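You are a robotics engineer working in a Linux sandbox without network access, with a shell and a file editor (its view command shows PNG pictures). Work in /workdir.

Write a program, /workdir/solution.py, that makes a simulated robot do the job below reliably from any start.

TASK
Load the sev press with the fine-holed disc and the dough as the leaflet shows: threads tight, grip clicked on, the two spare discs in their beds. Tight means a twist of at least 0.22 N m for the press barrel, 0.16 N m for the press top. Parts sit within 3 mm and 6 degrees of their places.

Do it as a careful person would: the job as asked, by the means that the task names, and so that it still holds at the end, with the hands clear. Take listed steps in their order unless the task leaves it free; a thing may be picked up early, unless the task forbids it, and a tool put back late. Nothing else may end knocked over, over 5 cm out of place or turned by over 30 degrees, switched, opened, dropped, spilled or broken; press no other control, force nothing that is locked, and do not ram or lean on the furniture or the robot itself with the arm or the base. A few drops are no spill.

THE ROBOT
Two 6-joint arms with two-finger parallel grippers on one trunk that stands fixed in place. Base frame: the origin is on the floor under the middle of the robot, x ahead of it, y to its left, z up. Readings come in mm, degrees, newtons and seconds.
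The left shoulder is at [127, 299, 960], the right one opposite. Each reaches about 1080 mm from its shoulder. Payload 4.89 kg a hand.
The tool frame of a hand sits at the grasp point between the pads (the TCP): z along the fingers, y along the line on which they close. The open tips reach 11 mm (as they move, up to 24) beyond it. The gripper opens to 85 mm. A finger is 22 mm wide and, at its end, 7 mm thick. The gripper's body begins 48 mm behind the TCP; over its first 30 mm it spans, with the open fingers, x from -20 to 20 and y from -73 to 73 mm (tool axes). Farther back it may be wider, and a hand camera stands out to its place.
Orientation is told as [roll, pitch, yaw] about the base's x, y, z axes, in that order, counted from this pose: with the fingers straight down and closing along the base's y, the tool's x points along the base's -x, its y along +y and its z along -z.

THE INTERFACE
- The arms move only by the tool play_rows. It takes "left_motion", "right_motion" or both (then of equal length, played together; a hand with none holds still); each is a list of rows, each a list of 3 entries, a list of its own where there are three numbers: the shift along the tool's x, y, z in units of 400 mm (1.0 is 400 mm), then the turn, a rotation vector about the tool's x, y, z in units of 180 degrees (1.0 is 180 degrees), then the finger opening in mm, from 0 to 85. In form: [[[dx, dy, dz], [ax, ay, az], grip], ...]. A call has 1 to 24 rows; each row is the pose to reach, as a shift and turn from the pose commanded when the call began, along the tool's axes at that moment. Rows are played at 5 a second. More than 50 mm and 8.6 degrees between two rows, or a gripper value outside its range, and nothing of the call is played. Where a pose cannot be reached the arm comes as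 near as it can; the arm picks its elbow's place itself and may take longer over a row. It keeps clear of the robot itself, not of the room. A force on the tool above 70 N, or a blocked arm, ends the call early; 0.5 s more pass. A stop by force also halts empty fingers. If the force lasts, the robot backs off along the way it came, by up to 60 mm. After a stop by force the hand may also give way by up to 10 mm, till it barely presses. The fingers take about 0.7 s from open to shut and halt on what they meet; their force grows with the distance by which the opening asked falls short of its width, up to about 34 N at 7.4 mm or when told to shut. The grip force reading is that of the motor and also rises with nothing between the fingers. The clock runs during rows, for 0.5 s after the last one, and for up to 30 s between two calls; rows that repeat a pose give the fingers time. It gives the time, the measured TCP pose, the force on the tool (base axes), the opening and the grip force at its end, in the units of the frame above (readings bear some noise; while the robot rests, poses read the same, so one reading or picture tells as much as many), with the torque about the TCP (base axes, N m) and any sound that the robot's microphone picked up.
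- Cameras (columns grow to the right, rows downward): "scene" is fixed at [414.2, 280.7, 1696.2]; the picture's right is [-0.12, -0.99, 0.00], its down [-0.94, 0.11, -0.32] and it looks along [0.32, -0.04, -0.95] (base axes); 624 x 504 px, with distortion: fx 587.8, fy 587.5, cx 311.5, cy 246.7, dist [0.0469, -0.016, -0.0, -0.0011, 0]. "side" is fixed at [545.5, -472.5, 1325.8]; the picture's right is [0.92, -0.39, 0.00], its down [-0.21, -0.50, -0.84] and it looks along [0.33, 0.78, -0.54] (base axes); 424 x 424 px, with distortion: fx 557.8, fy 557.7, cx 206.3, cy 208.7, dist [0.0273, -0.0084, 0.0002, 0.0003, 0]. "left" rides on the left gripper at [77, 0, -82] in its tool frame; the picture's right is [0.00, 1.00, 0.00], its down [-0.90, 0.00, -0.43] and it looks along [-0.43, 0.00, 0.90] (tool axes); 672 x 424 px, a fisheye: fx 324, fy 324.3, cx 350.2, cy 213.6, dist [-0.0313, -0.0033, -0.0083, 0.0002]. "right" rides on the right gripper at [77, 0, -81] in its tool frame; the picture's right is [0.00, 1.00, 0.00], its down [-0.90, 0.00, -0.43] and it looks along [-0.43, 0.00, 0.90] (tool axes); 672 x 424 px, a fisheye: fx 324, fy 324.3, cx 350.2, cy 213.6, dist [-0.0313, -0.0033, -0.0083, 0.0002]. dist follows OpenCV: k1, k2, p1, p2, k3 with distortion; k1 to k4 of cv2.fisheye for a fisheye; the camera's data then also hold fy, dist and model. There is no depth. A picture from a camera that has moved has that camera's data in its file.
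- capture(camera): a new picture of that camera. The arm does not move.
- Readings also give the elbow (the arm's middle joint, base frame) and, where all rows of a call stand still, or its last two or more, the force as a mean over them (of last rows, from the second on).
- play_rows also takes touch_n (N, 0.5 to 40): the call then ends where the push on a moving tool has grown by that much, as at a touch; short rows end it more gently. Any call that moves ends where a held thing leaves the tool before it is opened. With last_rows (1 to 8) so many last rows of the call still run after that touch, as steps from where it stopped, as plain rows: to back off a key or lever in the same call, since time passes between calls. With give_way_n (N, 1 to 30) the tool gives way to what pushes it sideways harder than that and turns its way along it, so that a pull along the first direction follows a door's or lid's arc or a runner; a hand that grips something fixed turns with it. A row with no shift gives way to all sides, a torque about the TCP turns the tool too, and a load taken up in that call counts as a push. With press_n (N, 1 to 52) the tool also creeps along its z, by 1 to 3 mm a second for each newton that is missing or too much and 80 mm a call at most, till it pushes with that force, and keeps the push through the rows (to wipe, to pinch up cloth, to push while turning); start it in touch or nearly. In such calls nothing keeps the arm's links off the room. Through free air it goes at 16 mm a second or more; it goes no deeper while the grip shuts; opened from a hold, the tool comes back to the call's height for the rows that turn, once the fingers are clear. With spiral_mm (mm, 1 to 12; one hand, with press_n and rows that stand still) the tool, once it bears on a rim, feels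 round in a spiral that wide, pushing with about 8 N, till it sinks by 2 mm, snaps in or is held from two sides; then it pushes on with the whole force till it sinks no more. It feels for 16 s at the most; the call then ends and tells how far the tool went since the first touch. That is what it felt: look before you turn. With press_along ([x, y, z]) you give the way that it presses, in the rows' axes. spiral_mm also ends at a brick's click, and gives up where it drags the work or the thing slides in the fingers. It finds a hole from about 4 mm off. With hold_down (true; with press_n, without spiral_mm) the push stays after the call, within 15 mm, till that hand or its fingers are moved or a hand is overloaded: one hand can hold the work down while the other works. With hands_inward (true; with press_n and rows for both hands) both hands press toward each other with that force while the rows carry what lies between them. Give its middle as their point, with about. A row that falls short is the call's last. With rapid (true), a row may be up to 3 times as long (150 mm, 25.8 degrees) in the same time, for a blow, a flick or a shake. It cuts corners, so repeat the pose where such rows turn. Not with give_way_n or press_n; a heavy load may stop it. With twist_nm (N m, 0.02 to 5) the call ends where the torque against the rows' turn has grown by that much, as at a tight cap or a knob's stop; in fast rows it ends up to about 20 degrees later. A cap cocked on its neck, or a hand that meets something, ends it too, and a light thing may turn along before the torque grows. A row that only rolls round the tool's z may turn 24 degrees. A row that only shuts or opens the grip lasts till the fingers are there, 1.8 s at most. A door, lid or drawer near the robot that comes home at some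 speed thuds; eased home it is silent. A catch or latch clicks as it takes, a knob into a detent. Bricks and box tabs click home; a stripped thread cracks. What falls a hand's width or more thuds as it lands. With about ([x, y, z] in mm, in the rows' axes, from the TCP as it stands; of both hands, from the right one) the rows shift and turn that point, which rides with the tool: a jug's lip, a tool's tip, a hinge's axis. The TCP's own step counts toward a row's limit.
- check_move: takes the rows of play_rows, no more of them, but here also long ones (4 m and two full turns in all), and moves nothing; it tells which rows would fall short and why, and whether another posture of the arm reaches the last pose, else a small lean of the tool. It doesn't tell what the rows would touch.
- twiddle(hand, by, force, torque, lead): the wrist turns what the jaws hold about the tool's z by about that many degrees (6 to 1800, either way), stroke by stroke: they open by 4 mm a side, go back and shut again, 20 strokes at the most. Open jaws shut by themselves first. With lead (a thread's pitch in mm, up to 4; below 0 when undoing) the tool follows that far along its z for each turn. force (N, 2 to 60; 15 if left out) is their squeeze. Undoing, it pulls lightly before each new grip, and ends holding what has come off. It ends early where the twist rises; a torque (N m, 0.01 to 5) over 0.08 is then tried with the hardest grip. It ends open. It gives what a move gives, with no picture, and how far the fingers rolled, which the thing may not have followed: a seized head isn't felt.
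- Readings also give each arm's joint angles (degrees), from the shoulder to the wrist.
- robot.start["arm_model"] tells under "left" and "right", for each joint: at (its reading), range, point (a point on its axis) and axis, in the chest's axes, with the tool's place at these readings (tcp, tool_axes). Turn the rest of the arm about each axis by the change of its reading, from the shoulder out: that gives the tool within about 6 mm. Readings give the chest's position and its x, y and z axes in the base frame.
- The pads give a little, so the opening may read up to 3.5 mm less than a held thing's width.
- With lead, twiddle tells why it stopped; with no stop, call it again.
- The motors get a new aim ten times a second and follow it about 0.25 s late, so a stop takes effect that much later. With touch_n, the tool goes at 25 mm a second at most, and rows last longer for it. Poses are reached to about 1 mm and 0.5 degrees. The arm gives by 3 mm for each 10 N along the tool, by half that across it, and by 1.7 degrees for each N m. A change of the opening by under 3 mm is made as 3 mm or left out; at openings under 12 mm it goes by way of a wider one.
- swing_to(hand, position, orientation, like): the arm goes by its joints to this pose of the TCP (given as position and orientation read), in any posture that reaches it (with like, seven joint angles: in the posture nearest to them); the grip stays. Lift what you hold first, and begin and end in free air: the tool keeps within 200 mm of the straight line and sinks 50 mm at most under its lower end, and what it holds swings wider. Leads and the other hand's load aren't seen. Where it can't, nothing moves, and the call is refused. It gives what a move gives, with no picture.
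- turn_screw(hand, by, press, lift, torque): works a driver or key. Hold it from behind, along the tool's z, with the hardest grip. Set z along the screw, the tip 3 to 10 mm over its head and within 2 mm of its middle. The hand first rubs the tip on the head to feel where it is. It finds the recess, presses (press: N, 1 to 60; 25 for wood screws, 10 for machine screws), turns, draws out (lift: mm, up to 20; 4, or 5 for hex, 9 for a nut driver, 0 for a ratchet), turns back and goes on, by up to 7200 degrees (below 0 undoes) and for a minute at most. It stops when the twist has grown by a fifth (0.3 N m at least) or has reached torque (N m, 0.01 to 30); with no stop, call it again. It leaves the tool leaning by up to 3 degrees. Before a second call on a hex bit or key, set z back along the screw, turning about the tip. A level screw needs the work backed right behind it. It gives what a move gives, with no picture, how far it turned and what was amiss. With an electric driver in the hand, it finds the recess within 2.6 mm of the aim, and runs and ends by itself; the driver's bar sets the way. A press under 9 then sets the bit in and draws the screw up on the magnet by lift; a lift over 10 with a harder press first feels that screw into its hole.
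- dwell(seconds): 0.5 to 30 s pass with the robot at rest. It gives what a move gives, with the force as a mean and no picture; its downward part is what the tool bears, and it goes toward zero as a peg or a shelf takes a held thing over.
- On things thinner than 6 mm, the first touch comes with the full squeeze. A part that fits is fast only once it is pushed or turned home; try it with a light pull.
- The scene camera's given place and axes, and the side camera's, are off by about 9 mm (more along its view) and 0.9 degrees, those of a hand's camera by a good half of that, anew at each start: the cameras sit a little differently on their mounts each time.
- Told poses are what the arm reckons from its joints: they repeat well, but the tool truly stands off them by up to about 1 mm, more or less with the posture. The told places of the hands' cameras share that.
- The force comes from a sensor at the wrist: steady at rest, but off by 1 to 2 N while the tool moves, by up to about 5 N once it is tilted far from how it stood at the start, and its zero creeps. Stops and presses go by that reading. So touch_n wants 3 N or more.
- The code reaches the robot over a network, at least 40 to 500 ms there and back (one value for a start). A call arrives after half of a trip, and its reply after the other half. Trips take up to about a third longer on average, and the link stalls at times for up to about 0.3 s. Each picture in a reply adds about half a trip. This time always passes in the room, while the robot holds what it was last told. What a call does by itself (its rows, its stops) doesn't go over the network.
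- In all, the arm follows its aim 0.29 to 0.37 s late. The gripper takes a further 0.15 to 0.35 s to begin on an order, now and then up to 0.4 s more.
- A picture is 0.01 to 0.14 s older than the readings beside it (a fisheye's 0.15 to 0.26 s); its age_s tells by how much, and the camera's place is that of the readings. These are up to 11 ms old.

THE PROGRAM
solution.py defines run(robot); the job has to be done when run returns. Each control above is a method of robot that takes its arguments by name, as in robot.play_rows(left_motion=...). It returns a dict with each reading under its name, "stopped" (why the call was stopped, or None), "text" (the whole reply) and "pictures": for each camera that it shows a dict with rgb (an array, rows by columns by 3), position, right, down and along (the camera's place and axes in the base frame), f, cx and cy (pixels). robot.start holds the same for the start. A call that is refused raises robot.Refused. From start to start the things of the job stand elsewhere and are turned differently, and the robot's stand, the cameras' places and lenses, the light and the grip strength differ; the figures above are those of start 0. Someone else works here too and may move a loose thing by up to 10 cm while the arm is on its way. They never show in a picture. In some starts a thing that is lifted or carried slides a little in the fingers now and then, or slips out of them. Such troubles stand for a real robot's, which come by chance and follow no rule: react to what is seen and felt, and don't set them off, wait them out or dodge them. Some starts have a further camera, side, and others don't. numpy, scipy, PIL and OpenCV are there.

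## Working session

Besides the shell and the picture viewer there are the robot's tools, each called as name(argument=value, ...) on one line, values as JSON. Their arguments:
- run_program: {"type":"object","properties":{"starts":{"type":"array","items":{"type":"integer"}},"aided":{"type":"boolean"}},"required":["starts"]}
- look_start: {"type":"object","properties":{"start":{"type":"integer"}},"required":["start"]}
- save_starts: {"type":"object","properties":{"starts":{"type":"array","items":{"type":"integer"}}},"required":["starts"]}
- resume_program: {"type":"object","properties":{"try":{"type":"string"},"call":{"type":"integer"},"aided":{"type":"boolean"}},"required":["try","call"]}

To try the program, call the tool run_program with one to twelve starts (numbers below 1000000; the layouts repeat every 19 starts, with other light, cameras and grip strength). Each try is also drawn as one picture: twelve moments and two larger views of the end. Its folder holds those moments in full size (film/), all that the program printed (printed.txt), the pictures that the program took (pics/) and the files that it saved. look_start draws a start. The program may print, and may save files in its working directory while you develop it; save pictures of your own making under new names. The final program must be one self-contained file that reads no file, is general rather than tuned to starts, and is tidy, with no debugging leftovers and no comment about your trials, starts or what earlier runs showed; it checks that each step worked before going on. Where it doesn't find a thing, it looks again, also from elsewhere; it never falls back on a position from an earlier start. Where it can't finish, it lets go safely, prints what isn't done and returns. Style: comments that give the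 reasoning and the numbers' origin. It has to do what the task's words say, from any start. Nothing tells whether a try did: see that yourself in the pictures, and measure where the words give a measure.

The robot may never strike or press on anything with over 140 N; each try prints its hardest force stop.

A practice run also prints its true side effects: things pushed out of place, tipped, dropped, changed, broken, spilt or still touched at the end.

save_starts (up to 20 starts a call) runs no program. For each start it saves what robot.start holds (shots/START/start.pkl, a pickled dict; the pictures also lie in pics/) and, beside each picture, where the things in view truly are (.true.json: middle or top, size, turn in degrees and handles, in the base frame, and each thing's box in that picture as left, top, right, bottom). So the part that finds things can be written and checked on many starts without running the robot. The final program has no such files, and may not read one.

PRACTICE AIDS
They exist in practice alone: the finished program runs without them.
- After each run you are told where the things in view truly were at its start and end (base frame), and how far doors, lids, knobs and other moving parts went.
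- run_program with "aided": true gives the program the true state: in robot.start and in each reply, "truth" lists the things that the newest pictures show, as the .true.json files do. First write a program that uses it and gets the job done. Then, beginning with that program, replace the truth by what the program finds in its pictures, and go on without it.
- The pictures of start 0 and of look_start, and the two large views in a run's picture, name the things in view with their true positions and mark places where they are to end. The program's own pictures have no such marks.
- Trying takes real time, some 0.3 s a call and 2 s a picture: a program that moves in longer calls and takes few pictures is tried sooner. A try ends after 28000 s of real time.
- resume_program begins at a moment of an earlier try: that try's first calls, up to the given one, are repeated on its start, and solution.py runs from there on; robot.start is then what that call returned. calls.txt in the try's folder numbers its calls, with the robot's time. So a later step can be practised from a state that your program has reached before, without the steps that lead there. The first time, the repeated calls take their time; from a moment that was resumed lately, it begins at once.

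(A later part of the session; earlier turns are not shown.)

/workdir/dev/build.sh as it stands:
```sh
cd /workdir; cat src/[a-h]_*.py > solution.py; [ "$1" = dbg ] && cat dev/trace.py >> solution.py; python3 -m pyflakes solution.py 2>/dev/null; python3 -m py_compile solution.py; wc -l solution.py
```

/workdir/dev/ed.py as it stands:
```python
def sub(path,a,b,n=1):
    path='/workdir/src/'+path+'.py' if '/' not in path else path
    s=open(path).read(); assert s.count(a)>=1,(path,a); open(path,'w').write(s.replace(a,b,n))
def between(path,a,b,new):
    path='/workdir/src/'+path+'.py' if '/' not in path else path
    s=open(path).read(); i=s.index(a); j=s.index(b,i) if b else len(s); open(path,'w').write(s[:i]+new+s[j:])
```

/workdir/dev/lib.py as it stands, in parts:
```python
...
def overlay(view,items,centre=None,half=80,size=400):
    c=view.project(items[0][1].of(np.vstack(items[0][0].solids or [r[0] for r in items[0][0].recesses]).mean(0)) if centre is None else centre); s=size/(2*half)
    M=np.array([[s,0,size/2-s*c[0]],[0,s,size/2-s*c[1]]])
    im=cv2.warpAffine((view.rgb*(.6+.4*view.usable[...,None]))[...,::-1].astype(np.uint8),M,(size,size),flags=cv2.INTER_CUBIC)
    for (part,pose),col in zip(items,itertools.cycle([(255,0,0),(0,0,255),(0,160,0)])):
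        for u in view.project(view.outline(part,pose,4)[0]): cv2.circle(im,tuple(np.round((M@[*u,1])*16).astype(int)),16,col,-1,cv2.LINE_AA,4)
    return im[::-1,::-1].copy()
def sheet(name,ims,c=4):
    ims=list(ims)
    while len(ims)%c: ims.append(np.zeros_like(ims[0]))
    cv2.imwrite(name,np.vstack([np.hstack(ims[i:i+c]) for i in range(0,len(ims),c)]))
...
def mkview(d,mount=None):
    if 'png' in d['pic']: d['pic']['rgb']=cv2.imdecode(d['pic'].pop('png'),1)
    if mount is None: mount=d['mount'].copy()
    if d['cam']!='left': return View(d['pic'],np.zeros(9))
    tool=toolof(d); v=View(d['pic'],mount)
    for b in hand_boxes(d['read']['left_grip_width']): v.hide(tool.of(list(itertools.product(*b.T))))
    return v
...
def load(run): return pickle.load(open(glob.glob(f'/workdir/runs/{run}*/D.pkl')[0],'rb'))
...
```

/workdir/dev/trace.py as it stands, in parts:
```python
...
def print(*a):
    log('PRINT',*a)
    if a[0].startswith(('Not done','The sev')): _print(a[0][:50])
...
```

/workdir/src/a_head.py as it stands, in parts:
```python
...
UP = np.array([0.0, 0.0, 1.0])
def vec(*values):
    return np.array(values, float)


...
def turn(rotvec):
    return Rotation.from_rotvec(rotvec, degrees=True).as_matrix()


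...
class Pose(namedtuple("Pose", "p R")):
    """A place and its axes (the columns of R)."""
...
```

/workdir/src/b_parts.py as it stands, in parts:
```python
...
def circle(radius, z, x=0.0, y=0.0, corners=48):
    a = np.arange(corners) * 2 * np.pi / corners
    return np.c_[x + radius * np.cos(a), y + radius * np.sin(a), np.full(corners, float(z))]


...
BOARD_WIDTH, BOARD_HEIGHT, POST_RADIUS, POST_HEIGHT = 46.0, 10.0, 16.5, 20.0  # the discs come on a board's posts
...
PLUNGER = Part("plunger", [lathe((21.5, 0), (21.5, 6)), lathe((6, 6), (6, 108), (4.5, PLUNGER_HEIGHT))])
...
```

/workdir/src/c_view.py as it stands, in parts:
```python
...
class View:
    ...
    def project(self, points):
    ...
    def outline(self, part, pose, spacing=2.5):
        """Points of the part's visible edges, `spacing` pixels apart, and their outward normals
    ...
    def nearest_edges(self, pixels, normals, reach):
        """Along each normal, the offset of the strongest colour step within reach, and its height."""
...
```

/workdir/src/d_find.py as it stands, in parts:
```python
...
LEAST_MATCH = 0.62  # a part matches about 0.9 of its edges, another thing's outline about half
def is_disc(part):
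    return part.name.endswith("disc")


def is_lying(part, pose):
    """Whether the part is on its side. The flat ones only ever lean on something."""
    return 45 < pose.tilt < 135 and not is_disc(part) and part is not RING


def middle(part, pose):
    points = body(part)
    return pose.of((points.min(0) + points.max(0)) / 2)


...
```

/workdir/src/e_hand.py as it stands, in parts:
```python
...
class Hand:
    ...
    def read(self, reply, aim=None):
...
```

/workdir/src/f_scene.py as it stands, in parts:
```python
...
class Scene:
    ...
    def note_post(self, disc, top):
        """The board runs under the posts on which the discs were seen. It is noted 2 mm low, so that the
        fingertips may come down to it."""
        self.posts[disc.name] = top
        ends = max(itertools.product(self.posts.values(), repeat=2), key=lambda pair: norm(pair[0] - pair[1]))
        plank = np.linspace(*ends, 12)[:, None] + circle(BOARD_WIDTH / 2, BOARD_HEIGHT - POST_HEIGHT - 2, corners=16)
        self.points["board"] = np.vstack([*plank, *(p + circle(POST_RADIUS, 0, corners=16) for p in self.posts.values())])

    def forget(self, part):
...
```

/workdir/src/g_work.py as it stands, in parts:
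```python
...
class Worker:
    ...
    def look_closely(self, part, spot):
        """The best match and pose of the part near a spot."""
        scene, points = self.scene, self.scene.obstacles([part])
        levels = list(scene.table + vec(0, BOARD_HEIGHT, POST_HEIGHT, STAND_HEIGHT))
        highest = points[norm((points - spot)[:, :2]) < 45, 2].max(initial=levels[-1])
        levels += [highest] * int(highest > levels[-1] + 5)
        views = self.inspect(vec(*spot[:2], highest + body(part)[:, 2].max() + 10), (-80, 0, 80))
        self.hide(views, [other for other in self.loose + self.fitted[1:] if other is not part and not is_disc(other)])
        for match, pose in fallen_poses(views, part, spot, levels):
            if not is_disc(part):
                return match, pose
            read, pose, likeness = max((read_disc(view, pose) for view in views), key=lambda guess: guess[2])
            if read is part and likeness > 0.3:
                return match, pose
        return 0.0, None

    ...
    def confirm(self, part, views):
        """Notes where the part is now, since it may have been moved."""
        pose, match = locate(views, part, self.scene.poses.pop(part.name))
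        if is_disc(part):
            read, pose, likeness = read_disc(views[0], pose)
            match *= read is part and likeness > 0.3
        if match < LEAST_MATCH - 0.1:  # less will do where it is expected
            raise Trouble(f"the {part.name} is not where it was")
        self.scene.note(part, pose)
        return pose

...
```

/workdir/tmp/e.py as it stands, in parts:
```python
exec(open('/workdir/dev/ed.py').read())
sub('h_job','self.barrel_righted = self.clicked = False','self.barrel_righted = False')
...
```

```bash
cd /workdir && cat dev/pn.py; python3 dev/pn.py 078; grep -h "> insert\|> feel_top" runs/078*/log.txt | awk '{print $2,$(NF-3),$(NF-1)}' | grep insert | sort -k2,2 -s | awk '{a[$2]=a[$2]" "$3} END{for(k in a) print k":"a[k]}'; for f in runs/078*/log.txt; do echo $f $(awk '/^=====/{s=$2} /lower_to<insert/{c[s]++} /centre_disc/{d[s]=1} END{for(k in c) printf "%s:%d ",k,c[k]; for(k in d) printf "CENTRE:%s ",k}' $f); done; python3 dev/rs.py 078_start72 312 "plunger into the barrel"
```

```text
import sys,re,glob
for f in sorted(sum((glob.glob(f'/workdir/runs/{a}*/log.txt') for a in sys.argv[1:]),[])):
    T={int(l.split()[0]):float(l.split()[1]) for l in open(f.replace('log.txt','calls.txt')) if l[0].isdigit()}
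    L=open(f).read().split('\n')
    for i,l in enumerate(L):
        if 'ease_shut' in l:
            n=int(l[1:l.index(']')]); w=[re.search(r' w ([\d.]+) ([\d.]+)',x).groups() for x in L[i:i+5]]
            print(f.split('/')[-2],n,'dt',[round(T[k]-T[k-1],1) for k in range(n-1,n+4)],w[0][0],w[-1][0],'%.1f'%(sum(float(x[1]) for x in w)/5))
078_start64 342 dt [1.5, 1.9, 0.9, 0.9, 0.9] 36.0 36.0 1.5
078_start67 317 dt [1.6, 2.7, 1.0, 1.0, 1.0] 36.5 36.5 1.6
078_start69 291 dt [1.4, 1.9, 0.8, 0.9, 0.9] 36.0 36.0 1.3
078_start70 253 dt [1.7, 1.9, 0.9, 0.9, 1.0] 36.4 36.4 2.2
078_start71 318 dt [1.6, 2.7, 1.0, 1.0, 1.0] 37.2 37.2 0.1
078_start71 325 dt [1.6, 2.0, 1.0, 1.0, 1.0] 36.5 36.5 0.7
078_start71 332 dt [1.4, 2.0, 1.0, 1.0, 1.0] 36.5 36.0 0.6
078_start71 351 dt [1.8, 2.0, 1.0, 1.0, 1.0] 36.5 36.5 2.5
078_start72 285 dt [1.7, 2.0, 1.0, 1.0, 1.0] 36.0 36.0 1.7
078_start73 282 dt [1.5, 1.9, 0.9, 0.9, 0.9] 36.5 36.5 2.0
078_start74 392 dt [1.6, 2.9, 1.9, 1.3, 1.2] 38.7 38.0 2.2
078_start74 399 dt [1.8, 2.9, 1.0, 1.2, 1.2] 38.7 38.0 0.9
078_start74 406 dt [1.9, 2.9, 1.3, 1.2, 1.3] 38.7 38.0 0.3
078_start74 425 dt [1.8, 2.3, 1.2, 1.2, 1.2] 36.4 36.4 2.6
5.00: -0.70 -0.30 -4.80 -0.10 -5.20 -0.20 -0.80 0.10 -5.10 0.88 -5.10 -5.00 -0.10 -5.30 -4.70 0.00
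25.49: -3.01
25.00: -3.10
25.31: -3.29
24.61: -3.19
23.73: -2.57
12.50: 0.50 -1.20 0.50 1.80 -1.10 0.40 -0.00
7.00: 0.10 0.20 0.20 -0.10 -0.30 -0.20 0.10 0.10
6.60: 0.40 0.80 0.80 0.70 0.70 1.10 1.00 0.80
24.90: -3.59
24.81: -3.19
25.08: -2.62
3: 0.70 1.30 1.00 0.20 0.80 0.10 0.30
10: -4.90 -5.00 -5.30 -5.00 -5.42 -4.80 -5.50
runs/078_start64/log.txt barrel:2 dough:2 ring:2 plunger:1 top:2 grip:1
runs/078_start67/log.txt barrel:2 dough:2 ring:1 plunger:1 top:2 grip:1
runs/078_start69/log.txt barrel:2 dough:2 ring:1 plunger:1 top:2 grip:1
runs/078_start70/log.txt barrel:2 dough:2 ring:1 plunger:1 top:2 grip:1
runs/078_start71/log.txt barrel:2 dough:2 ring:1 plunger:1 top:2 grip:1
runs/078_start72/log.txt barrel:2 dough:2 ring:1
runs/078_start73/log.txt barrel:2 dough:2 ring:1 plunger:1 top:2 grip:1
runs/078_start74/log.txt barrel:3 dough:2 ring:1 plunger:1 top:2 grip:1
1914 solution.py
```

resume_program(try="078_start72", call=312, aided=true)

```text
start 72: the program ran to its end; ended at 1523 s after 356 calls; force stops 0; side effects: none; picture: runs/079_start72/film.png
truly, at the start (base frame, mm): sev press stand middle [857.0, 229.0, 754.0], turned -94.0 degrees; six-sided ring middle [697.0, 379.0, 749.0], turned -63.0 degrees; fine-holed disc middle [747.0, 173.0, 761.0], turned -90.0 degrees; potato dough roll middle [987.0, 20.0, 770.0], turned 157.0 degrees; plunger middle [973.0, 351.0, 795.0], turned 99.0 degrees; star disc middle [747.0, 95.0, 761.0], turned -90.0 degrees; slotted disc middle [747.0, 251.0, 761.0], turned -90.0 degrees; press barrel middle [948.0, 445.0, 765.0], turned -44.0 degrees; press top middle [795.0, 399.0, 753.0], turned -22.0 degrees; wooden palm grip middle [687.0, -14.0, 759.0], turned 103.0 degrees; disc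 board middle [747.0, 173.0, 750.0], turned -90.0 degrees
truly, at the end (base frame, mm): sev press stand middle [857.0, 229.0, 754.0], turned -94.0 degrees; six-sided ring middle [861.0, 290.0, 770.0], turned -37.0 degrees; fine-holed disc middle [862.0, 290.0, 766.0], turned -91.0 degrees; potato dough roll middle [863.0, 290.0, 797.0], turned -175.0 degrees; plunger middle [861.0, 291.0, 882.0], turned -137.0 degrees; star disc middle [856.0, 223.0, 765.0], turned -94.0 degrees; slotted disc middle [852.0, 160.0, 765.0], turned -94.0 degrees; press barrel middle [861.0, 290.0, 820.0], turned -74.0 degrees; press top middle [861.0, 290.0, 874.0], turned 1.0 degrees; wooden palm grip middle [861.0, 291.0, 943.0], turned 110.0 degrees; disc board middle [747.0, 173.0, 750.0], turned -90.0 degrees; sev press leaflet middle [1130.0, 257.0, 873.0], turned -91.0 degrees; steel saucer middle [907.0, 50.0, 745.0], turned 180.0 degrees
```

```bash
cd /workdir && python3 dev/ev.py 079_start72 | cut -c1-150; grep "> plan" runs/079_start72/log.txt | cut -c1-130; sed -n '/^\[390\]/,/^\[412\]/p' runs/078_start74/log.txt | sed 's/  */ /g; s/\[[-0-9. ]*\] \[[-0-9. ]*\] F/F/' | cut -c1-130;  sed -n '/^\[314\]/,/^\[338\]/p' runs/078_start71/log.txt | sed 's/  */ /g' | cut -c1-130 | grep -v mean_sq
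```

```text
# 079_start72
==  plunger into the barrel t=634
  3 ! the plunger is not where it was
  30 > look_closely plunger [951.1 331.5 762.9] -> (0.69 <[946.2 330.8 760.6] y4.3 t79.7>) 20.2s
  30 ! there is no room to take the plunger
  42 SLID plunger [-0.1 -0.3 6.] [0. -3.4 0.]
  52 ! the plunger is not in its place
  73 > look_closely plunger [744.3 340.6 761.2] -> (0.60 <[788.9 314.6 762.] y149.9 t98.6>) 17.4s
  82 > look_closely plunger [785.8 315.8 766.5] -> (0.59 <[789.3 314.6 762.] y150.0 t98.6>) 16.9s
  103 > look_closely plunger [744.3 340.6 761.2] -> (0.60 <[789.1 314.5 762.] y149.9 t98.6>) 16.5s
  112 > look_closely plunger [786.5 318.7 770.5] -> (0.60 <[789.9 318.8 772.] y149.6 t98.6>) 17.9s
  112 ! the plunger is not to be seen
  140 > look_closely plunger [744.3 340.6 761.2] -> (0.57 <[787.7 319.7 772.] y149.5 t98.6>) 16.6s
  149 > look_closely plunger [785.8 315.9 767.3] -> (0.60 <[789.7 314.4 762.] y150.1 t98.6>) 17.5s
  170 > look_closely plunger [744.3 340.6 761.2] -> (0.57 <[789.1 314.6 762.] y149.7 t98.6>) 17.0s
  179 > look_closely plunger [786.4 318.2 770.6] -> (0.63 <[789.4 314.3 762.] y150.0 t98.6>) 17.7s
==  stand back in its place t=1522
   ! PRINT left []
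   > plan  plunger [124] [18] 22 [7] -> (G(0,10,0,0) <[861.  290.7 869.6] y6.5 t0.0>) 0.2s
   > plan  plunger [104] [572] 60 -> (G(0,16,0,0) <[791.6 312.5 761.3] y150.0 t90.0>) 0.2s
   > plan  plunger [10] [312] 60 -> (G(180,30,0,0) <[696.  308.  739.8] y120.0 t0.0>) 0.8s
   > plan  plunger [124] [18] 22 [7] -> (G(0,0,0,0) <[861.  290.7 869.6] y6.5 t0.0>) 0.2s
   > plan  top [124] [18] 86.00 [8] -> (G(-20,0,0,0) <[861.1 290.8 866.6] y6.5 t0.0>) 0.2s
   > plan  grip [124] [18] 28.50 [9] -> (G(0,0,0,0) <[861.  290.7 924.1] y6.5 t0.0>) 0.1s
[390] take<fetch F [0.1 0.3 0.5] T -0.02 w 60.1 0.2 
[391] open_to<pinch F [0. 0.3 0.2] T -0.02 w 48.0 0.1 
[392] ease_shut<pinch F [-0.2 0.4 0.7] T -0.03 w 38.7 9.3 
[393] mean_squeeze<pinch F [0.3 0.5 0.2] T -0.02 w 38.0 0.5 
[394] mean_squeeze<pinch F [0.3 0.6 0.2] T -0.02 w 38.0 0.2 
[395] mean_squeeze<pinch F [0.3 0.5 0.2] T -0.03 w 38.0 0.4 
[396] mean_squeeze<pinch F [0.4 0.4 0.1] T -0.04 w 38.0 0.8 
[397] mean_squeeze<pinch F [0.2 0.5 0.1] T -0.03 w 38.0 0.7 
[398] open_to<pinch F [0.4 0.3 0.3] T -0.03 w 47.2 0.0 
[399] ease_shut<pinch F [ 0.5 -0.3 0.3] T -0.02 w 38.7 0.0 
[400] mean_squeeze<pinch F [ 0.6 -0.1 0.4] T -0.03 w 45.6 1.6 STOP stopped in row 1 (left hand): the held thing left the tool; the
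[401] mean_squeeze<pinch F [ 0.3 -0.2 0.7] T -0.02 w 37.6 1.1 
[402] mean_squeeze<pinch F [ 0.6 -0.3 0.4] T -0.02 w 38.0 1.0 
[403] mean_squeeze<pinch F [ 0.5 -0.3 0.2] T -0.02 w 38.0 0.7 
[404] mean_squeeze<pinch F [ 0.6 -0.1 0.3] T -0.02 w 37.6 1.4 
[405] open_to<pinch F [ 0.5 -0.6 0.5] T -0.02 w 47.6 0.0 
[406] ease_shut<pinch F [0.3 0.2 0.6] T -0.02 w 38.7 0.1 
[407] mean_squeeze<pinch F [ 0.5 -0.4 0.9] T -0.02 w 47.6 0.0 STOP stopped in row 1 (left hand): the held thing left the tool; the
[408] mean_squeeze<pinch F [ 0. -0.5 1. ] T -0.01 w 38.0 0.8 
[409] mean_squeeze<pinch F [ 0.5 -0.5 0.9] T -0.02 w 38.0 0.5 
[410] mean_squeeze<pinch F [ 0.3 -0.5 1. ] T -0.02 w 38.0 0.1 
[411] mean_squeeze<pinch F [ 0.4 -0.2 0.9] T -0.02 w 38.0 0.4 
 > pinch 37.40 -> False 0.1s
[412] open_to<grip F [ 0.3 -0.4 0.8] T -0.02 w 60.1 0.0 
[314] take<fetch [638.1 -17. 842.5] [-0.1 -0.3 0.1] F [-0.1 0.2 0.3] T 0.02 w 60.0 0.0 
[315] take<fetch [638.3 -17.1 797.5] [-0.1 -0.2 0.1] F [0.3 0.2 0.4] T 0.01 w 60.0 0.0 
[316] take<fetch [638.3 -17. 793.4] [-0.1 -0.3 0.1] F [0. 0.6 0.3] T 0.0 w 60.0 0.0 
[317] open_to<pinch [638.2 -17. 793.3] [-0.1 -0.3 0.1] F [0. 0.8 0.3] T 0.0 w 48.0 0.1 
[318] ease_shut<pinch [638.3 -17. 793.5] [-0.1 -0.3 0.1] F [-0.4 0.4 0.2] T 0.01 w 37.2 0.1 
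[324] open_to<pinch [638.3 -17. 793.5] [-0.1 -0.3 0.1] F [-0.3 0.5 0.3] T 0.01 w 47.3 0.0 
[325] ease_shut<pinch [638.3 -17. 793.5] [-0.1 -0.2 0.2] F [-0.1 0.5 0.2] T -0.01 w 36.5 0.9 
[331] open_to<pinch [638.3 -16.9 793.5] [-0.1 -0.2 0.2] F [-0.2 0.4 0.1] T -0.01 w 47.3 0.1 
[332] ease_shut<pinch [638.3 -16.9 793.5] [-0.1 -0.2 0.3] F [0.3 0.5 0.1] T 0.0 w 36.5 0.1 
 > pinch 37.40 -> False 0.1s
[338] open_to<grip [638.3 -16.9 793.4] [-0.1 -0.2 0.3] F [-0.1 0.5 0.2] T 0.0 w 59.3 0.1 
```

```bash
cd /workdir && grep "> locate.*plunger\|> fit.*plunger" runs/079_start72/log.txt | cut -c1-130; cat > tmp/q.py <<'E'
exec(open('dev/lib.py').read())
D=load('079_start72'); V=[d for d in D if 73<d['n']<=82]
P=Pose(vec(789.3,314.6,762),turn(150*UP)@turn(vec(0,98.6,0)))
ims=[overlay(mkview(d),[(PLUNGER,P)],half=90,size=480) for d in V]
for d in V:
    v=mkview(d); X,n=v.outline(PLUNGER,P); mi,h=v.nearest_edges(v.project(X),n,2); print(len(h),(h>5).mean(),((h>5)&(abs(mi)<1)).mean(),((h>3)&(abs(mi)<1)).mean(),np.median(v.rgb[v.usable>0]))
print(V[0]['truth'].get('plunger'))
sheet('tmp/v.png',ims,3)
E
python3 tmp/q.py
```

```text
   > locate [1] plunger <[973.5 352.1 739.8] y-0.0 t0.0> -> (<[975.3 347.1 739.8] y-0.0 t0.0> 0.31) 0.0s
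   > fit [2] plunger <[847.5 287.7 837.1] y-93.5 t0.0> -> (<[846.  288.8 840.6] y-93.5 t0.0> 0.20) 0.0s
   > locate [1] plunger <[946.2 330.8 760.6] y4.3 t79.7> -> (<[946.3 330.8 760.6] y4.4 t79.7> 0.93) 0.0s
   > fit [2] plunger <[847.5 287.7 837.1] y-93.5 t0.0> -> (<[845.9 288.9 838. ] y-93.5 t0.0> 0.22) 0.0s
   > fit [2] plunger <[847.5 287.7 838.6] y-93.5 t0.0> -> (<[846.6 287.6 841. ] y-93.5 t0.0> 0.17) 0.0s
   > locate [1] plunger <[789.4 314.3 762. ] y150.0 t98.6> -> (<[789.  314.5 762. ] y150.0 t98.6> 0.78) 0.0s
   > locate [1] plunger <[696.1 307.9 739.8] y120.0 t0.0> -> (<[696.5 308.2 739.8] y120.0 t0.0> 0.89) 0.0s
   > fit [2] plunger <[861.  290.7 837.1] y-93.5 t0.0> -> (<[861.  291.  837.3] y-93.5 t0.0> 0.89) 0.0s
   > fit [2] plunger <[861.  291.  826.6] y-93.5 t0.0> -> (<[861.1 290.8 826.4] y-93.5 t0.0> 0.91) 0.0s
131 0.7633587786259542 0.6793893129770993 0.7251908396946565 113.90701
149 0.8053691275167785 0.46308724832214765 0.4966442953020134 133.6498
147 0.9251700680272109 0.564625850340136 0.564625850340136 131.87772
{'name': 'plunger', 'centre': [742.0, 341.0, 754.0], 'size': [43.0, 43.0, 110.0], 'yaw': -122.0, 'tilt': 99, 'foot_top_z': [721.0, 787.0]}
```

View /workdir/tmp/v.png

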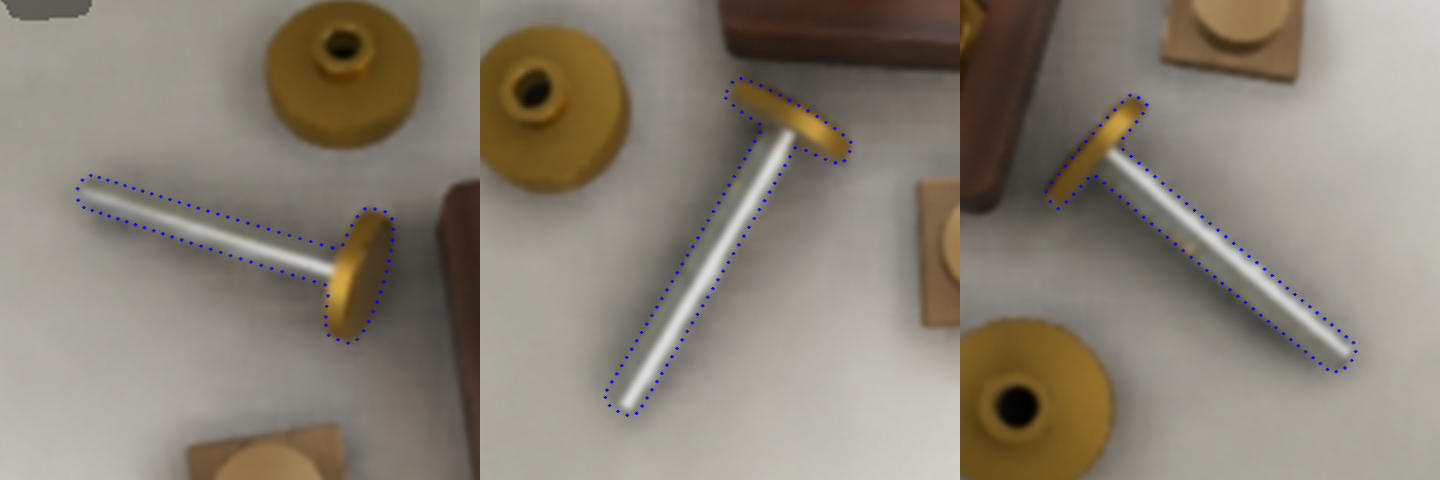

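```bash
cd /workdir && cat > tmp/p.py <<'E'
exec(open('dev/ed.py').read())
sub('d_find','''def middle(part, pose):''','''def faintness(part, pose):
    """How much less than usual the part may match: a lying plunger's steel rod mirrors the table."""
    return 0.15 * (part is PLUNGER and is_lying(part, pose))


def middle(part, pose):''')
sub('g_work','''            if not is_disc(part):
                return match, pose
''','''            if not is_disc(part):
                return match + faintness(part, pose), pose
''')
sub('g_work','''if match < LEAST_MATCH - 0.1:  #''','''if match + faintness(part, pose) < LEAST_MATCH - 0.1:  #''')
sub('f_scene','''        self.points["board"] = np.vstack([*plank, *(p + circle(POST_RADIUS, 0, corners=16) for p in self.posts.values())])
''','''        posts = [post + circle(POST_RADIUS, 0, corners=16) for post in self.posts.values()]
        self.points["board"] = np.vstack([*plank, *posts])
''')
E
python3 tmp/p.py; sh dev/build.sh; awk 'length>120{print FILENAME": "FNR}' src/*.py; python3 -m pyflakes --version; sh dev/build.sh dbg
```

```text
1846 solution.py
1920 solution.py
python3.13: No module named pyflakes
```

run_program(starts=[76,77,78,79,80,81,82,83,84,85,86,87], aided=true)

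```text
start 76: the program ran to its end; ended at 953 s after 457 calls; force stops 0; side effects: none; picture: runs/080_start76/film.png
truly, at the start (base frame, mm): sev press stand middle [847.0, 229.0, 754.0], turned -110.0 degrees; six-sided ring middle [711.0, 439.0, 749.0], turned 24.0 degrees; fine-holed disc middle [660.0, 249.0, 761.0], turned -98.0 degrees; potato dough roll middle [967.0, -14.0, 770.0], turned -101.0 degrees; plunger middle [907.0, 434.0, 795.0], turned 168.0 degrees; star disc middle [649.0, 172.0, 761.0], turned -98.0 degrees; slotted disc middle [671.0, 327.0, 761.0], turned -98.0 degrees; press barrel middle [627.0, 462.0, 765.0], turned -13.0 degrees; press top middle [811.0, 424.0, 753.0], turned 51.0 degrees; wooden palm grip middle [703.0, 8.0, 759.0], turned -36.0 degrees; disc board middle [660.0, 249.0, 750.0], turned -98.0 degrees; folded blue t-shirt middle [825.0, -178.0, 771.0], turned -89.0 degrees; steel saucer middle [857.0, 50.0, 745.0], turned 180.0 degrees; folded blue t-shirt middle [823.0, -175.0, 750.0], turned -91.0 degrees
truly, at the end (base frame, mm): sev press stand middle [847.0, 229.0, 754.0], turned -110.0 degrees; six-sided ring middle [868.0, 286.0, 770.0], turned 66.0 degrees; fine-holed disc middle [868.0, 286.0, 766.0], turned -171.0 degrees; potato dough roll middle [867.0, 287.0, 797.0], turned -87.0 degrees; plunger middle [869.0, 286.0, 882.0], turned 174.0 degrees; star disc middle [845.0, 222.0, 765.0], turned -170.0 degrees; slotted disc middle [823.0, 164.0, 765.0], turned -113.0 degrees; press barrel middle [868.0, 286.0, 820.0], turned -41.0 degrees; press top middle [868.0, 286.0, 874.0], turned 56.0 degrees; wooden palm grip middle [869.0, 286.0, 943.0], turned -26.0 degrees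; disc board middle [660.0, 249.0, 750.0], turned -98.0 degrees
The sev press is loaded.

start 77: the program ran to its end; ended at 1180 s after 504 calls; force stops 0; side effects: none; picture: runs/080_start77/film.png
truly, at the start (base frame, mm): sev press stand middle [831.0, 295.0, 754.0], turned -91.0 degrees; six-sided ring middle [684.0, 351.0, 749.0], turned -124.0 degrees; fine-holed disc middle [694.0, 161.0, 761.0], turned -90.0 degrees; potato dough roll middle [763.0, 103.0, 770.0], turned 13.0 degrees; plunger middle [928.0, 373.0, 795.0], turned -52.0 degrees; star disc middle [694.0, 83.0, 761.0], turned -90.0 degrees; slotted disc middle [694.0, 239.0, 761.0], turned -90.0 degrees; press barrel middle [788.0, 496.0, 765.0], turned -9.0 degrees; press top middle [896.0, 483.0, 753.0], turned 111.0 degrees; wooden palm grip middle [615.0, 108.0, 759.0], turned 126.0 degrees; disc board middle [694.0, 161.0, 750.0], turned -90.0 degrees; folded blue t-shirt middle [825.0, -128.0, 771.0], turned -89.0 degrees; folded blue t-shirt middle [823.0, -125.0, 750.0], turned -91.0 degrees
truly, at the end (base frame, mm): sev press stand middle [831.0, 295.0, 754.0], turned -91.0 degrees; six-sided ring middle [832.0, 356.0, 770.0], turned -155.0 degrees; fine-holed disc middle [833.0, 357.0, 766.0], turned -86.0 degrees; potato dough roll middle [832.0, 357.0, 797.0], turned 17.0 degrees; plunger middle [832.0, 356.0, 882.0], turned -43.0 degrees; star disc middle [831.0, 288.0, 765.0], turned -91.0 degrees; slotted disc middle [829.0, 225.0, 765.0], turned -91.0 degrees; press barrel middle [832.0, 356.0, 820.0], turned -136.0 degrees; press top middle [832.0, 356.0, 874.0], turned 116.0 degrees; wooden palm grip middle [832.0, 356.0, 943.0],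 turned 136.0 degrees; disc board middle [694.0, 161.0, 750.0], turned -90.0 degrees
The sev press is loaded.

start 78: the program ran to its end; ended at 977 s after 488 calls; force stops 0; side effects: none; picture: runs/080_start78/film.png
truly, at the start (base frame, mm): sev press stand middle [831.0, 284.0, 754.0], turned -73.0 degrees; six-sided ring middle [692.0, 369.0, 749.0], turned 1.0 degrees; fine-holed disc middle [693.0, 203.0, 761.0], turned -79.0 degrees; potato dough roll middle [891.0, 128.0, 770.0], turned -94.0 degrees; plunger middle [872.0, 477.0, 795.0], turned 61.0 degrees; star disc middle [708.0, 127.0, 761.0], turned -79.0 degrees; slotted disc middle [678.0, 280.0, 761.0], turned -79.0 degrees; press barrel middle [667.0, 486.0, 765.0], turned 109.0 degrees; press top middle [783.0, 461.0, 753.0], turned -30.0 degrees; wooden palm grip middle [717.0, -7.0, 759.0], turned -122.0 degrees; disc board middle [693.0, 203.0, 750.0], turned -79.0 degrees; folded blue t-shirt middle [825.0, -178.0, 771.0], turned -89.0 degrees; steel saucer middle [857.0, 50.0, 745.0], turned 180.0 degrees; folded blue t-shirt middle [823.0, -175.0, 750.0], turned -91.0 degrees
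truly, at the end (base frame, mm): sev press stand middle [831.0, 284.0, 754.0], turned -73.0 degrees; six-sided ring middle [813.0, 342.0, 770.0], turned 43.0 degrees; fine-holed disc middle [813.0, 342.0, 766.0], turned 7.0 degrees; potato dough roll middle [813.0, 342.0, 797.0], turned -65.0 degrees; plunger middle [814.0, 343.0, 882.0], turned 65.0 degrees; star disc middle [833.0, 277.0, 765.0], turned -15.0 degrees; slotted disc middle [852.0, 218.0, 765.0], turned -73.0 degrees; press barrel middle [813.0, 342.0, 820.0], turned -36.0 degrees; press top middle [813.0, 342.0, 874.0], turned 33.0 degrees; wooden palm grip middle [814.0, 343.0, 943.0], turned -74.0 degrees; disc board middle [693.0, 203.0, 750.0], turned -79.0 degrees
The sev press is loaded.

start 79: the program ran to its end; ended at 892 s after 434 calls; force stops 0; side effects: none; picture: runs/080_start79/film.png
truly, at the start (base frame, mm): sev press stand middle [834.0, 268.0, 754.0], turned 123.0 degrees; six-sided ring middle [661.0, 347.0, 749.0], turned -37.0 degrees; fine-holed disc middle [692.0, 185.0, 761.0], turned -90.0 degrees; potato dough roll middle [622.0, 165.0, 770.0], turned 66.0 degrees; plunger middle [909.0, 440.0, 795.0], turned 72.0 degrees; star disc middle [692.0, 107.0, 761.0], turned -90.0 degrees; slotted disc middle [692.0, 263.0, 761.0], turned -90.0 degrees; press barrel middle [716.0, 479.0, 765.0], turned -107.0 degrees; press top middle [836.0, 464.0, 753.0], turned -92.0 degrees; wooden palm grip middle [739.0, -2.0, 759.0], turned 75.0 degrees; disc board middle [692.0, 185.0, 750.0], turned -90.0 degrees; steel saucer middle [857.0, 50.0, 745.0], turned 180.0 degrees; folded blue t-shirt middle [825.0, -178.0, 771.0], turned -89.0 degrees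; folded blue t-shirt middle [823.0, -175.0, 750.0], turned -91.0 degrees
truly, at the end (base frame, mm): sev press stand middle [834.0, 268.0, 754.0], turned 123.0 degrees; six-sided ring middle [866.0, 217.0, 770.0], turned -61.0 degrees; fine-holed disc middle [867.0, 216.0, 766.0], turned -89.0 degrees; potato dough roll middle [868.0, 218.0, 797.0], turned 74.0 degrees; plunger middle [866.0, 217.0, 882.0], turned 72.0 degrees; star disc middle [830.0, 274.0, 765.0], turned 2.0 degrees; slotted disc middle [797.0, 326.0, 765.0], turned -57.0 degrees; press barrel middle [866.0, 217.0, 820.0], turned 168.0 degrees; press top middle [866.0, 217.0, 874.0], turned -94.0 degrees; wooden palm grip middle [866.0, 217.0, 943.0], turned 79.0 degrees; disc board middle [692.0, 185.0, 750.0], turned -90.0 degrees
The sev press is loaded.

start 80: the program ran to its end; ended at 931 s after 438 calls; force stops 0; side effects: none; picture: runs/080_start80/film.png
truly, at the start (base frame, mm): sev press stand middle [853.0, 237.0, 754.0], turned -120.0 degrees; six-sided ring middle [649.0, 323.0, 749.0], turned 63.0 degrees; fine-holed disc middle [672.0, 158.0, 761.0], turned -74.0 degrees; potato dough roll middle [930.0, 70.0, 770.0], turned -12.0 degrees; plunger middle [942.0, 477.0, 795.0], turned -158.0 degrees; star disc middle [694.0, 83.0, 761.0], turned -74.0 degrees; slotted disc middle [651.0, 233.0, 761.0], turned -74.0 degrees; press barrel middle [647.0, 455.0, 765.0], turned -133.0 degrees; press top middle [763.0, 449.0, 753.0], turned 0.0 degrees; wooden palm grip middle [744.0, -22.0, 759.0], turned 95.0 degrees; disc board middle [672.0, 158.0, 750.0], turned -74.0 degrees; folded blue t-shirt middle [825.0, -178.0, 771.0], turned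 -89.0 degrees; folded blue t-shirt middle [823.0, -175.0, 750.0], turned -91.0 degrees; steel saucer middle [857.0, 50.0, 745.0], turned 180.0 degrees
truly, at the end (base frame, mm): sev press stand middle [853.0, 236.0, 754.0], turned -120.0 degrees; six-sided ring middle [884.0, 289.0, 770.0], turned 56.0 degrees; fine-holed disc middle [884.0, 290.0, 766.0], turned -6.0 degrees; potato dough roll middle [884.0, 291.0, 797.0], turned -5.0 degrees; plunger middle [885.0, 289.0, 882.0], turned -163.0 degrees; star disc middle [849.0, 231.0, 765.0], turned -1.0 degrees; slotted disc middle [818.0, 177.0, 765.0], turned 60.0 degrees; press barrel middle [884.0, 289.0, 820.0], turned -14.0 degrees; press top middle [884.0, 289.0, 874.0], turned -5.0 degrees; wooden palm grip middle [885.0, 289.0, 943.0], turned 165.0 degrees; disc board middle [672.0, 158.0, 750.0], turned -74.0 degrees
The sev press is loaded.

start 81: the program ran to its end; ended at 936 s after 420 calls; force stops 0; side effects: none; picture: runs/080_start81/film.png
truly, at the start (base frame, mm): sev press stand middle [864.0, 233.0, 754.0], turned -100.0 degrees; six-sided ring middle [727.0, 374.0, 749.0], turned -38.0 degrees; fine-holed disc middle [750.0, 190.0, 761.0], turned -90.0 degrees; potato dough roll middle [972.0, 155.0, 770.0], turned 102.0 degrees; plunger middle [925.0, 431.0, 795.0], turned 21.0 degrees; star disc middle [749.0, 112.0, 761.0], turned -90.0 degrees; slotted disc middle [750.0, 268.0, 761.0], turned -90.0 degrees; press barrel middle [723.0, 462.0, 792.0], turned 166.0 degrees; press top middle [820.0, 403.0, 753.0], turned 97.0 degrees; wooden palm grip middle [812.0, 41.0, 759.0], turned -86.0 degrees; disc board middle [750.0, 190.0, 750.0],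 turned -90.0 degrees
truly, at the end (base frame, mm): sev press stand middle [864.0, 233.0, 754.0], turned -100.0 degrees; six-sided ring middle [875.0, 293.0, 770.0], turned -104.0 degrees; fine-holed disc middle [875.0, 293.0, 766.0], turned -95.0 degrees; potato dough roll middle [873.0, 293.0, 797.0], turned 109.0 degrees; plunger middle [875.0, 293.0, 882.0], turned 15.0 degrees; star disc middle [863.0, 226.0, 765.0], turned 19.0 degrees; slotted disc middle [851.0, 166.0, 765.0], turned -101.0 degrees; press barrel middle [875.0, 293.0, 820.0], turned 153.0 degrees; press top middle [875.0, 293.0, 874.0], turned 123.0 degrees; wooden palm grip middle [875.0, 293.0, 943.0], turned -86.0 degrees; disc board middle [750.0, 190.0, 750.0], turned -90.0 degrees
The sev press is loaded.

start 82: the program ran to its end; ended at 968 s after 494 calls; force stops 0; side effects: none; picture: runs/080_start82/film.png
truly, at the start (base frame, mm): sev press stand middle [869.0, 241.0, 754.0], turned -80.0 degrees; six-sided ring middle [672.0, 367.0, 749.0], turned -24.0 degrees; fine-holed disc middle [715.0, 207.0, 761.0], turned -80.0 degrees; potato dough roll middle [754.0, 4.0, 770.0], turned -106.0 degrees; plunger middle [930.0, 456.0, 795.0], turned 13.0 degrees; star disc middle [728.0, 130.0, 761.0], turned -80.0 degrees; slotted disc middle [702.0, 284.0, 761.0], turned -80.0 degrees; press barrel middle [655.0, 460.0, 765.0], turned 173.0 degrees; press top middle [812.0, 440.0, 753.0], turned -141.0 degrees; wooden palm grip middle [683.0, 13.0, 759.0], turned -83.0 degrees; disc board middle [715.0, 207.0, 750.0], turned -80.0 degrees; steel saucer middle [857.0, 50.0, 745.0], turned 180.0 degrees; folded blue t-shirt middle [825.0, -178.0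, 771.0], turned -89.0 degrees; folded blue t-shirt middle [823.0, -175.0, 750.0], turned -91.0 degrees
truly, at the end (base frame, mm): sev press stand middle [869.0, 241.0, 754.0], turned -81.0 degrees; six-sided ring middle [859.0, 301.0, 770.0], turned -84.0 degrees; fine-holed disc middle [859.0, 301.0, 766.0], turned -5.0 degrees; potato dough roll middle [859.0, 300.0, 797.0], turned -62.0 degrees; plunger middle [859.0, 301.0, 882.0], turned 12.0 degrees; star disc middle [870.0, 233.0, 765.0], turned -20.0 degrees; slotted disc middle [881.0, 173.0, 765.0], turned -78.0 degrees; press barrel middle [859.0, 301.0, 820.0], turned -33.0 degrees; press top middle [859.0, 301.0, 874.0], turned -141.0 degrees; wooden palm grip middle [859.0, 301.0, 943.0], turned -83.0 degrees; disc board middle [715.0, 207.0, 750.0], turned -80.0 degrees
The sev press is loaded.

start 83: the program ran to its end; ended at 946 s after 421 calls; force stops 0; side effects: none; picture: runs/080_start83/film.png
truly, at the start (base frame, mm): sev press stand middle [894.0, 318.0, 754.0], turned 93.0 degrees; six-sided ring middle [741.0, 500.0, 749.0], turned 25.0 degrees; fine-holed disc middle [698.0, 235.0, 761.0], turned -87.0 degrees; potato dough roll middle [625.0, 247.0, 770.0], turned -2.0 degrees; plunger middle [901.0, 485.0, 795.0], turned 129.0 degrees; star disc middle [702.0, 157.0, 761.0], turned -87.0 degrees; slotted disc middle [694.0, 313.0, 761.0], turned -87.0 degrees; press barrel middle [622.0, 520.0, 765.0], turned -98.0 degrees; press top middle [715.0, 402.0, 753.0], turned -132.0 degrees; wooden palm grip middle [674.0, 68.0, 759.0], turned -28.0 degrees
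truly, at the end (base frame, mm): sev press stand middle [895.0, 318.0, 754.0], turned 93.0 degrees; six-sided ring middle [898.0, 257.0, 770.0], turned 29.0 degrees; fine-holed disc middle [898.0, 256.0, 766.0], turned -98.0 degrees; potato dough roll middle [897.0, 258.0, 797.0], turned -5.0 degrees; plunger middle [897.0, 258.0, 882.0], turned 122.0 degrees; star disc middle [895.0, 327.0, 765.0], turned -87.0 degrees; slotted disc middle [891.0, 387.0, 765.0], turned -87.0 degrees; press barrel middle [898.0, 257.0, 820.0], turned -47.0 degrees; press top middle [898.0, 257.0, 874.0], turned -130.0 degrees; wooden palm grip middle [897.0, 258.0, 943.0], turned -35.0 degrees; disc board middle [698.0, 235.0, 750.0], turned -87.0 degrees
The sev press is loaded.

start 84: the program ran to its end; ended at 1132 s after 576 calls; force stops 0; side effects: none; picture: runs/080_start84/film.png
truly, at the start (base frame, mm): sev press stand middle [812.0, 225.0, 754.0], turned -100.0 degrees; six-sided ring middle [716.0, 443.0, 749.0], turned 10.0 degrees; fine-holed disc middle [689.0, 213.0, 761.0], turned -80.0 degrees; potato dough roll middle [756.0, 44.0, 770.0], turned 19.0 degrees; plunger middle [917.0, 410.0, 795.0], turned 60.0 degrees; star disc middle [702.0, 137.0, 761.0], turned -80.0 degrees; slotted disc middle [675.0, 290.0, 761.0], turned -80.0 degrees; press barrel middle [930.0, 260.0, 765.0], turned 70.0 degrees; press top middle [810.0, 409.0, 753.0], turned -175.0 degrees; wooden palm grip middle [658.0, -7.0, 759.0], turned -165.0 degrees; disc board middle [689.0, 213.0, 750.0], turned -80.0 degrees; folded blue t-shirt middle [825.0, -178.0, 771.0], turned -89.0 degrees; folded blue t-shirt middle [823.0, -175.0, 750.0], turned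 -91.0 degrees; steel saucer middle [857.0, 50.0, 745.0], turned 180.0 degrees
truly, at the end (base frame, mm): sev press stand middle [812.0, 225.0, 754.0], turned -100.0 degrees; six-sided ring middle [823.0, 285.0, 770.0], turned 16.0 degrees; fine-holed disc middle [823.0, 285.0, 766.0], turned -5.0 degrees; potato dough roll middle [824.0, 285.0, 797.0], turned 17.0 degrees; plunger middle [823.0, 285.0, 882.0], turned 55.0 degrees; star disc middle [810.0, 218.0, 765.0], turned -100.0 degrees; slotted disc middle [800.0, 158.0, 765.0], turned -99.0 degrees; press barrel middle [823.0, 285.0, 820.0], turned 8.0 degrees; press top middle [823.0, 285.0, 874.0], turned 172.0 degrees; wooden palm grip middle [823.0, 285.0, 943.0], turned -165.0 degrees; disc board middle [689.0, 213.0, 750.0], turned -80.0 degrees
The sev press is loaded.

start 85: the program ran to its end; ended at 1035 s after 502 calls; force stops 0; side effects: none; picture: runs/080_start85/film.png
truly, at the start (base frame, mm): sev press stand middle [808.0, 229.0, 754.0], turned -94.0 degrees; six-sided ring middle [680.0, 382.0, 749.0], turned -121.0 degrees; fine-holed disc middle [686.0, 145.0, 761.0], turned -101.0 degrees; potato dough roll middle [773.0, 42.0, 770.0], turned -80.0 degrees; plunger middle [896.0, 430.0, 795.0], turned 162.0 degrees; star disc middle [672.0, 69.0, 761.0], turned -101.0 degrees; slotted disc middle [701.0, 222.0, 761.0], turned -101.0 degrees; press barrel middle [702.0, 482.0, 765.0], turned 166.0 degrees; press top middle [815.0, 424.0, 753.0], turned -80.0 degrees; wooden palm grip middle [907.0, 251.0, 759.0], turned -104.0 degrees; disc board middle [686.0, 145.0, 750.0], turned -101.0 degrees; steel saucer middle [857.0, 50.0, 745.0], turned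 180.0 degrees; folded blue t-shirt middle [825.0, -178.0, 771.0], turned -89.0 degrees; folded blue t-shirt middle [823.0, -175.0, 750.0], turned -91.0 degrees
truly, at the end (base frame, mm): sev press stand middle [808.0, 229.0, 754.0], turned -94.0 degrees; six-sided ring middle [813.0, 290.0, 770.0], turned -158.0 degrees; fine-holed disc middle [812.0, 290.0, 766.0], turned -179.0 degrees; potato dough roll middle [811.0, 291.0, 797.0], turned -71.0 degrees; plunger middle [813.0, 290.0, 882.0], turned 164.0 degrees; star disc middle [808.0, 221.0, 765.0], turned -157.0 degrees; slotted disc middle [803.0, 159.0, 765.0], turned -95.0 degrees; press barrel middle [813.0, 290.0, 820.0], turned -77.0 degrees; press top middle [813.0, 290.0, 874.0], turned -79.0 degrees; wooden palm grip middle [813.0, 290.0, 943.0], turned -118.0 degrees; disc board middle [686.0, 145.0, 750.0], turned -101.0 degrees
The sev press is loaded.

start 86: the program ran to its end; ended at 1027 s after 484 calls; force stops 0; side effects: none; picture: runs/080_start86/film.png
truly, at the start (base frame, mm): sev press stand middle [824.0, 243.0, 754.0], turned 90.0 degrees; six-sided ring middle [672.0, 350.0, 749.0], turned 179.0 degrees; fine-holed disc middle [720.0, 199.0, 761.0], turned -86.0 degrees; potato dough roll middle [633.0, 247.0, 770.0], turned 113.0 degrees; plunger middle [861.0, 408.0, 795.0], turned -59.0 degrees; star disc middle [725.0, 121.0, 761.0], turned -86.0 degrees; slotted disc middle [714.0, 277.0, 761.0], turned -86.0 degrees; press barrel middle [756.0, 449.0, 765.0], turned -26.0 degrees; press top middle [648.0, 437.0, 753.0], turned 88.0 degrees; wooden palm grip middle [683.0, 18.0, 759.0], turned -40.0 degrees; disc board middle [720.0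, 199.0, 750.0], turned -86.0 degrees; steel saucer middle [857.0, 50.0, 745.0], turned 180.0 degrees; folded blue t-shirt middle [825.0, -178.0, 771.0], turned -89.0 degrees; folded blue t-shirt middle [823.0, -175.0, 750.0], turned -91.0 degrees
truly, at the end (base frame, mm): sev press stand middle [825.0, 243.0, 754.0], turned 90.0 degrees; six-sided ring middle [825.0, 182.0, 770.0], turned -154.0 degrees; fine-holed disc middle [826.0, 182.0, 766.0], turned -101.0 degrees; potato dough roll middle [825.0, 181.0, 797.0], turned -172.0 degrees; plunger middle [826.0, 182.0, 882.0], turned -69.0 degrees; star disc middle [825.0, 250.0, 765.0], turned -90.0 degrees; slotted disc middle [825.0, 312.0, 765.0], turned -93.0 degrees; press barrel middle [825.0, 182.0, 820.0], turned 41.0 degrees; press top middle [825.0, 182.0, 874.0], turned 78.0 degrees; wooden palm grip middle [826.0, 182.0, 943.0], turned -50.0 degrees; disc board middle [720.0, 199.0, 750.0], turned -86.0 degrees
The sev press is loaded.

start 87: the program ran to its end; ended at 1210 s after 527 calls; force stops 0; side effects: none; picture: runs/080_start87/film.png
truly, at the start (base frame, mm): sev press stand middle [899.0, 276.0, 754.0], turned -127.0 degrees; six-sided ring middle [745.0, 351.0, 749.0], turned -93.0 degrees; fine-holed disc middle [723.0, 180.0, 761.0], turned -98.0 degrees; potato dough roll middle [808.0, 19.0, 770.0], turned -14.0 degrees; plunger middle [921.0, 452.0, 795.0], turned 167.0 degrees; star disc middle [712.0, 103.0, 761.0], turned -98.0 degrees; slotted disc middle [734.0, 257.0, 761.0], turned -98.0 degrees; press barrel middle [691.0, 444.0, 765.0], turned -51.0 degrees; press top middle [797.0, 451.0, 753.0], turned 145.0 degrees; wooden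 palm grip middle [815.0, 91.0, 759.0], turned 34.0 degrees; disc board middle [723.0, 180.0, 750.0], turned -98.0 degrees
truly, at the end (base frame, mm): sev press stand middle [903.0, 281.0, 754.0], turned -124.0 degrees; six-sided ring middle [937.0, 331.0, 770.0], turned -68.0 degrees; fine-holed disc middle [937.0, 332.0, 766.0], turned 175.0 degrees; potato dough roll middle [937.0, 331.0, 797.0], turned -73.0 degrees; plunger middle [938.0, 332.0, 882.0], turned 163.0 degrees; star disc middle [899.0, 275.0, 765.0], turned 176.0 degrees; slotted disc middle [864.0, 224.0, 765.0], turned -127.0 degrees; press barrel middle [937.0, 331.0, 820.0], turned 180.0 degrees; press top middle [937.0, 331.0, 874.0], turned 141.0 degrees; wooden palm grip middle [938.0, 332.0, 943.0], turned 30.0 degrees; disc board middle [723.0, 180.0, 750.0], turned -98.0 degrees
The sev press is loaded.
```

```bash
cd /workdir; cp -r src old/src7
python3 dev/ev.py 080_start{76..87} | cut -c1-150 | grep -v "SLID barrel \[-\?[01]\.\?[0-9]\? -\?0\.\?[0-9]\? -[12]"; grep -h "STOP" runs/080*/log.txt | grep -v "held thing\|twist\|torque" | cut -c1-200 | head; python3 dev/pn.py 080 | awk '{print $1,$(NF-2),$(NF-1),$NF}' | tr '\n' ';'
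```

```text
# 080_start76
==  barrel into the ring t=244
# 080_start77
==  barrel into the ring t=309
  171 ! the top is not where it was
  199 > look_closely top [929.3 526.8 751.8] -> (1.00 <[929.3 526.5 738.8] y2.5 t0.0>) 9.9s
# 080_start78
==  barrel into the ring t=266
  174 ! the top is not where it was
  202 > look_closely top [809.4 446.2 752.3] -> (0.95 <[809.4 446.1 739.3] y-1.8 t0.0>) 10.0s
# 080_start79
==  barrel into the ring t=249
==  plunger into the barrel t=539
  286 SLID plunger [-1.6 -0.1 4.6] [-0. 0. 0.]
# 080_start80
# 080_start81
# 080_start82
==  barrel into the ring t=244
==  dough into the barrel t=545
  308 ! the jaws did not get hold of the dough
# 080_start83
# 080_start84
==  barrel into the ring t=268
  171 ! the hand did not arrive (stopped in row 6 (left hand): the h
  175 TRUE press barrel [935, 249, 765] -19.0 90 [731, 799]
  200 > look_closely barrel [936. 250.3 763.8] -> (0.93 <[918.2 200.8 763.8] y70.9 t90.0>) 14.8s
==  top over the rod t=790
  424 ! the top is not where it was
  452 > look_closely top [894.7 387.5 752.1] -> (0.98 <[894.3 387.3 739.1] y-62.0 t0.0>) 8.4s
# 080_start85
==  barrel into the ring t=244
  164 ! the hand did not arrive (stopped in row 5 (left hand): the h
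  168 TRUE press top [813, 424, 753] -80.0 0 [740, 766]
  193 > look_closely top [813.4 424.3 752.4] -> (0.95 <[813.5 424.4 739.4] y-0.7 t0.0>) 8.8s
# 080_start86
==  barrel into the ring t=254
==  dough into the barrel t=565
  296 ! the jaws did not get hold of the dough
# 080_start87
==  barrel into the ring t=272
080_start76 36.4 36.4 2.7;080_start77 36.4 36.4 2.5;080_start78 35.9 35.9 2.0;080_start79 36.0 36.0 2.2;080_start80 35.9 35.9 2.3;080_start81 36.4 36.4 1.3;080_start82 36.8 36.8 0.8;080_start82 36.0 36.0 1.2;080_start82 36.8 36.8 0.6;080_start82 36.5 36.5 2.4;080_start83 36.0 36.0 1.6;080_start84 36.7 36.7 2.3;080_start85 36.9 36.9 1.9;080_start86 36.7 36.7 1.3;080_start86 36.4 36.4 1.3;080_start86 36.4 36.4 1.1;080_start86 36.7 36.7 2.3;080_start87 36.3 36.3 1.8;
```

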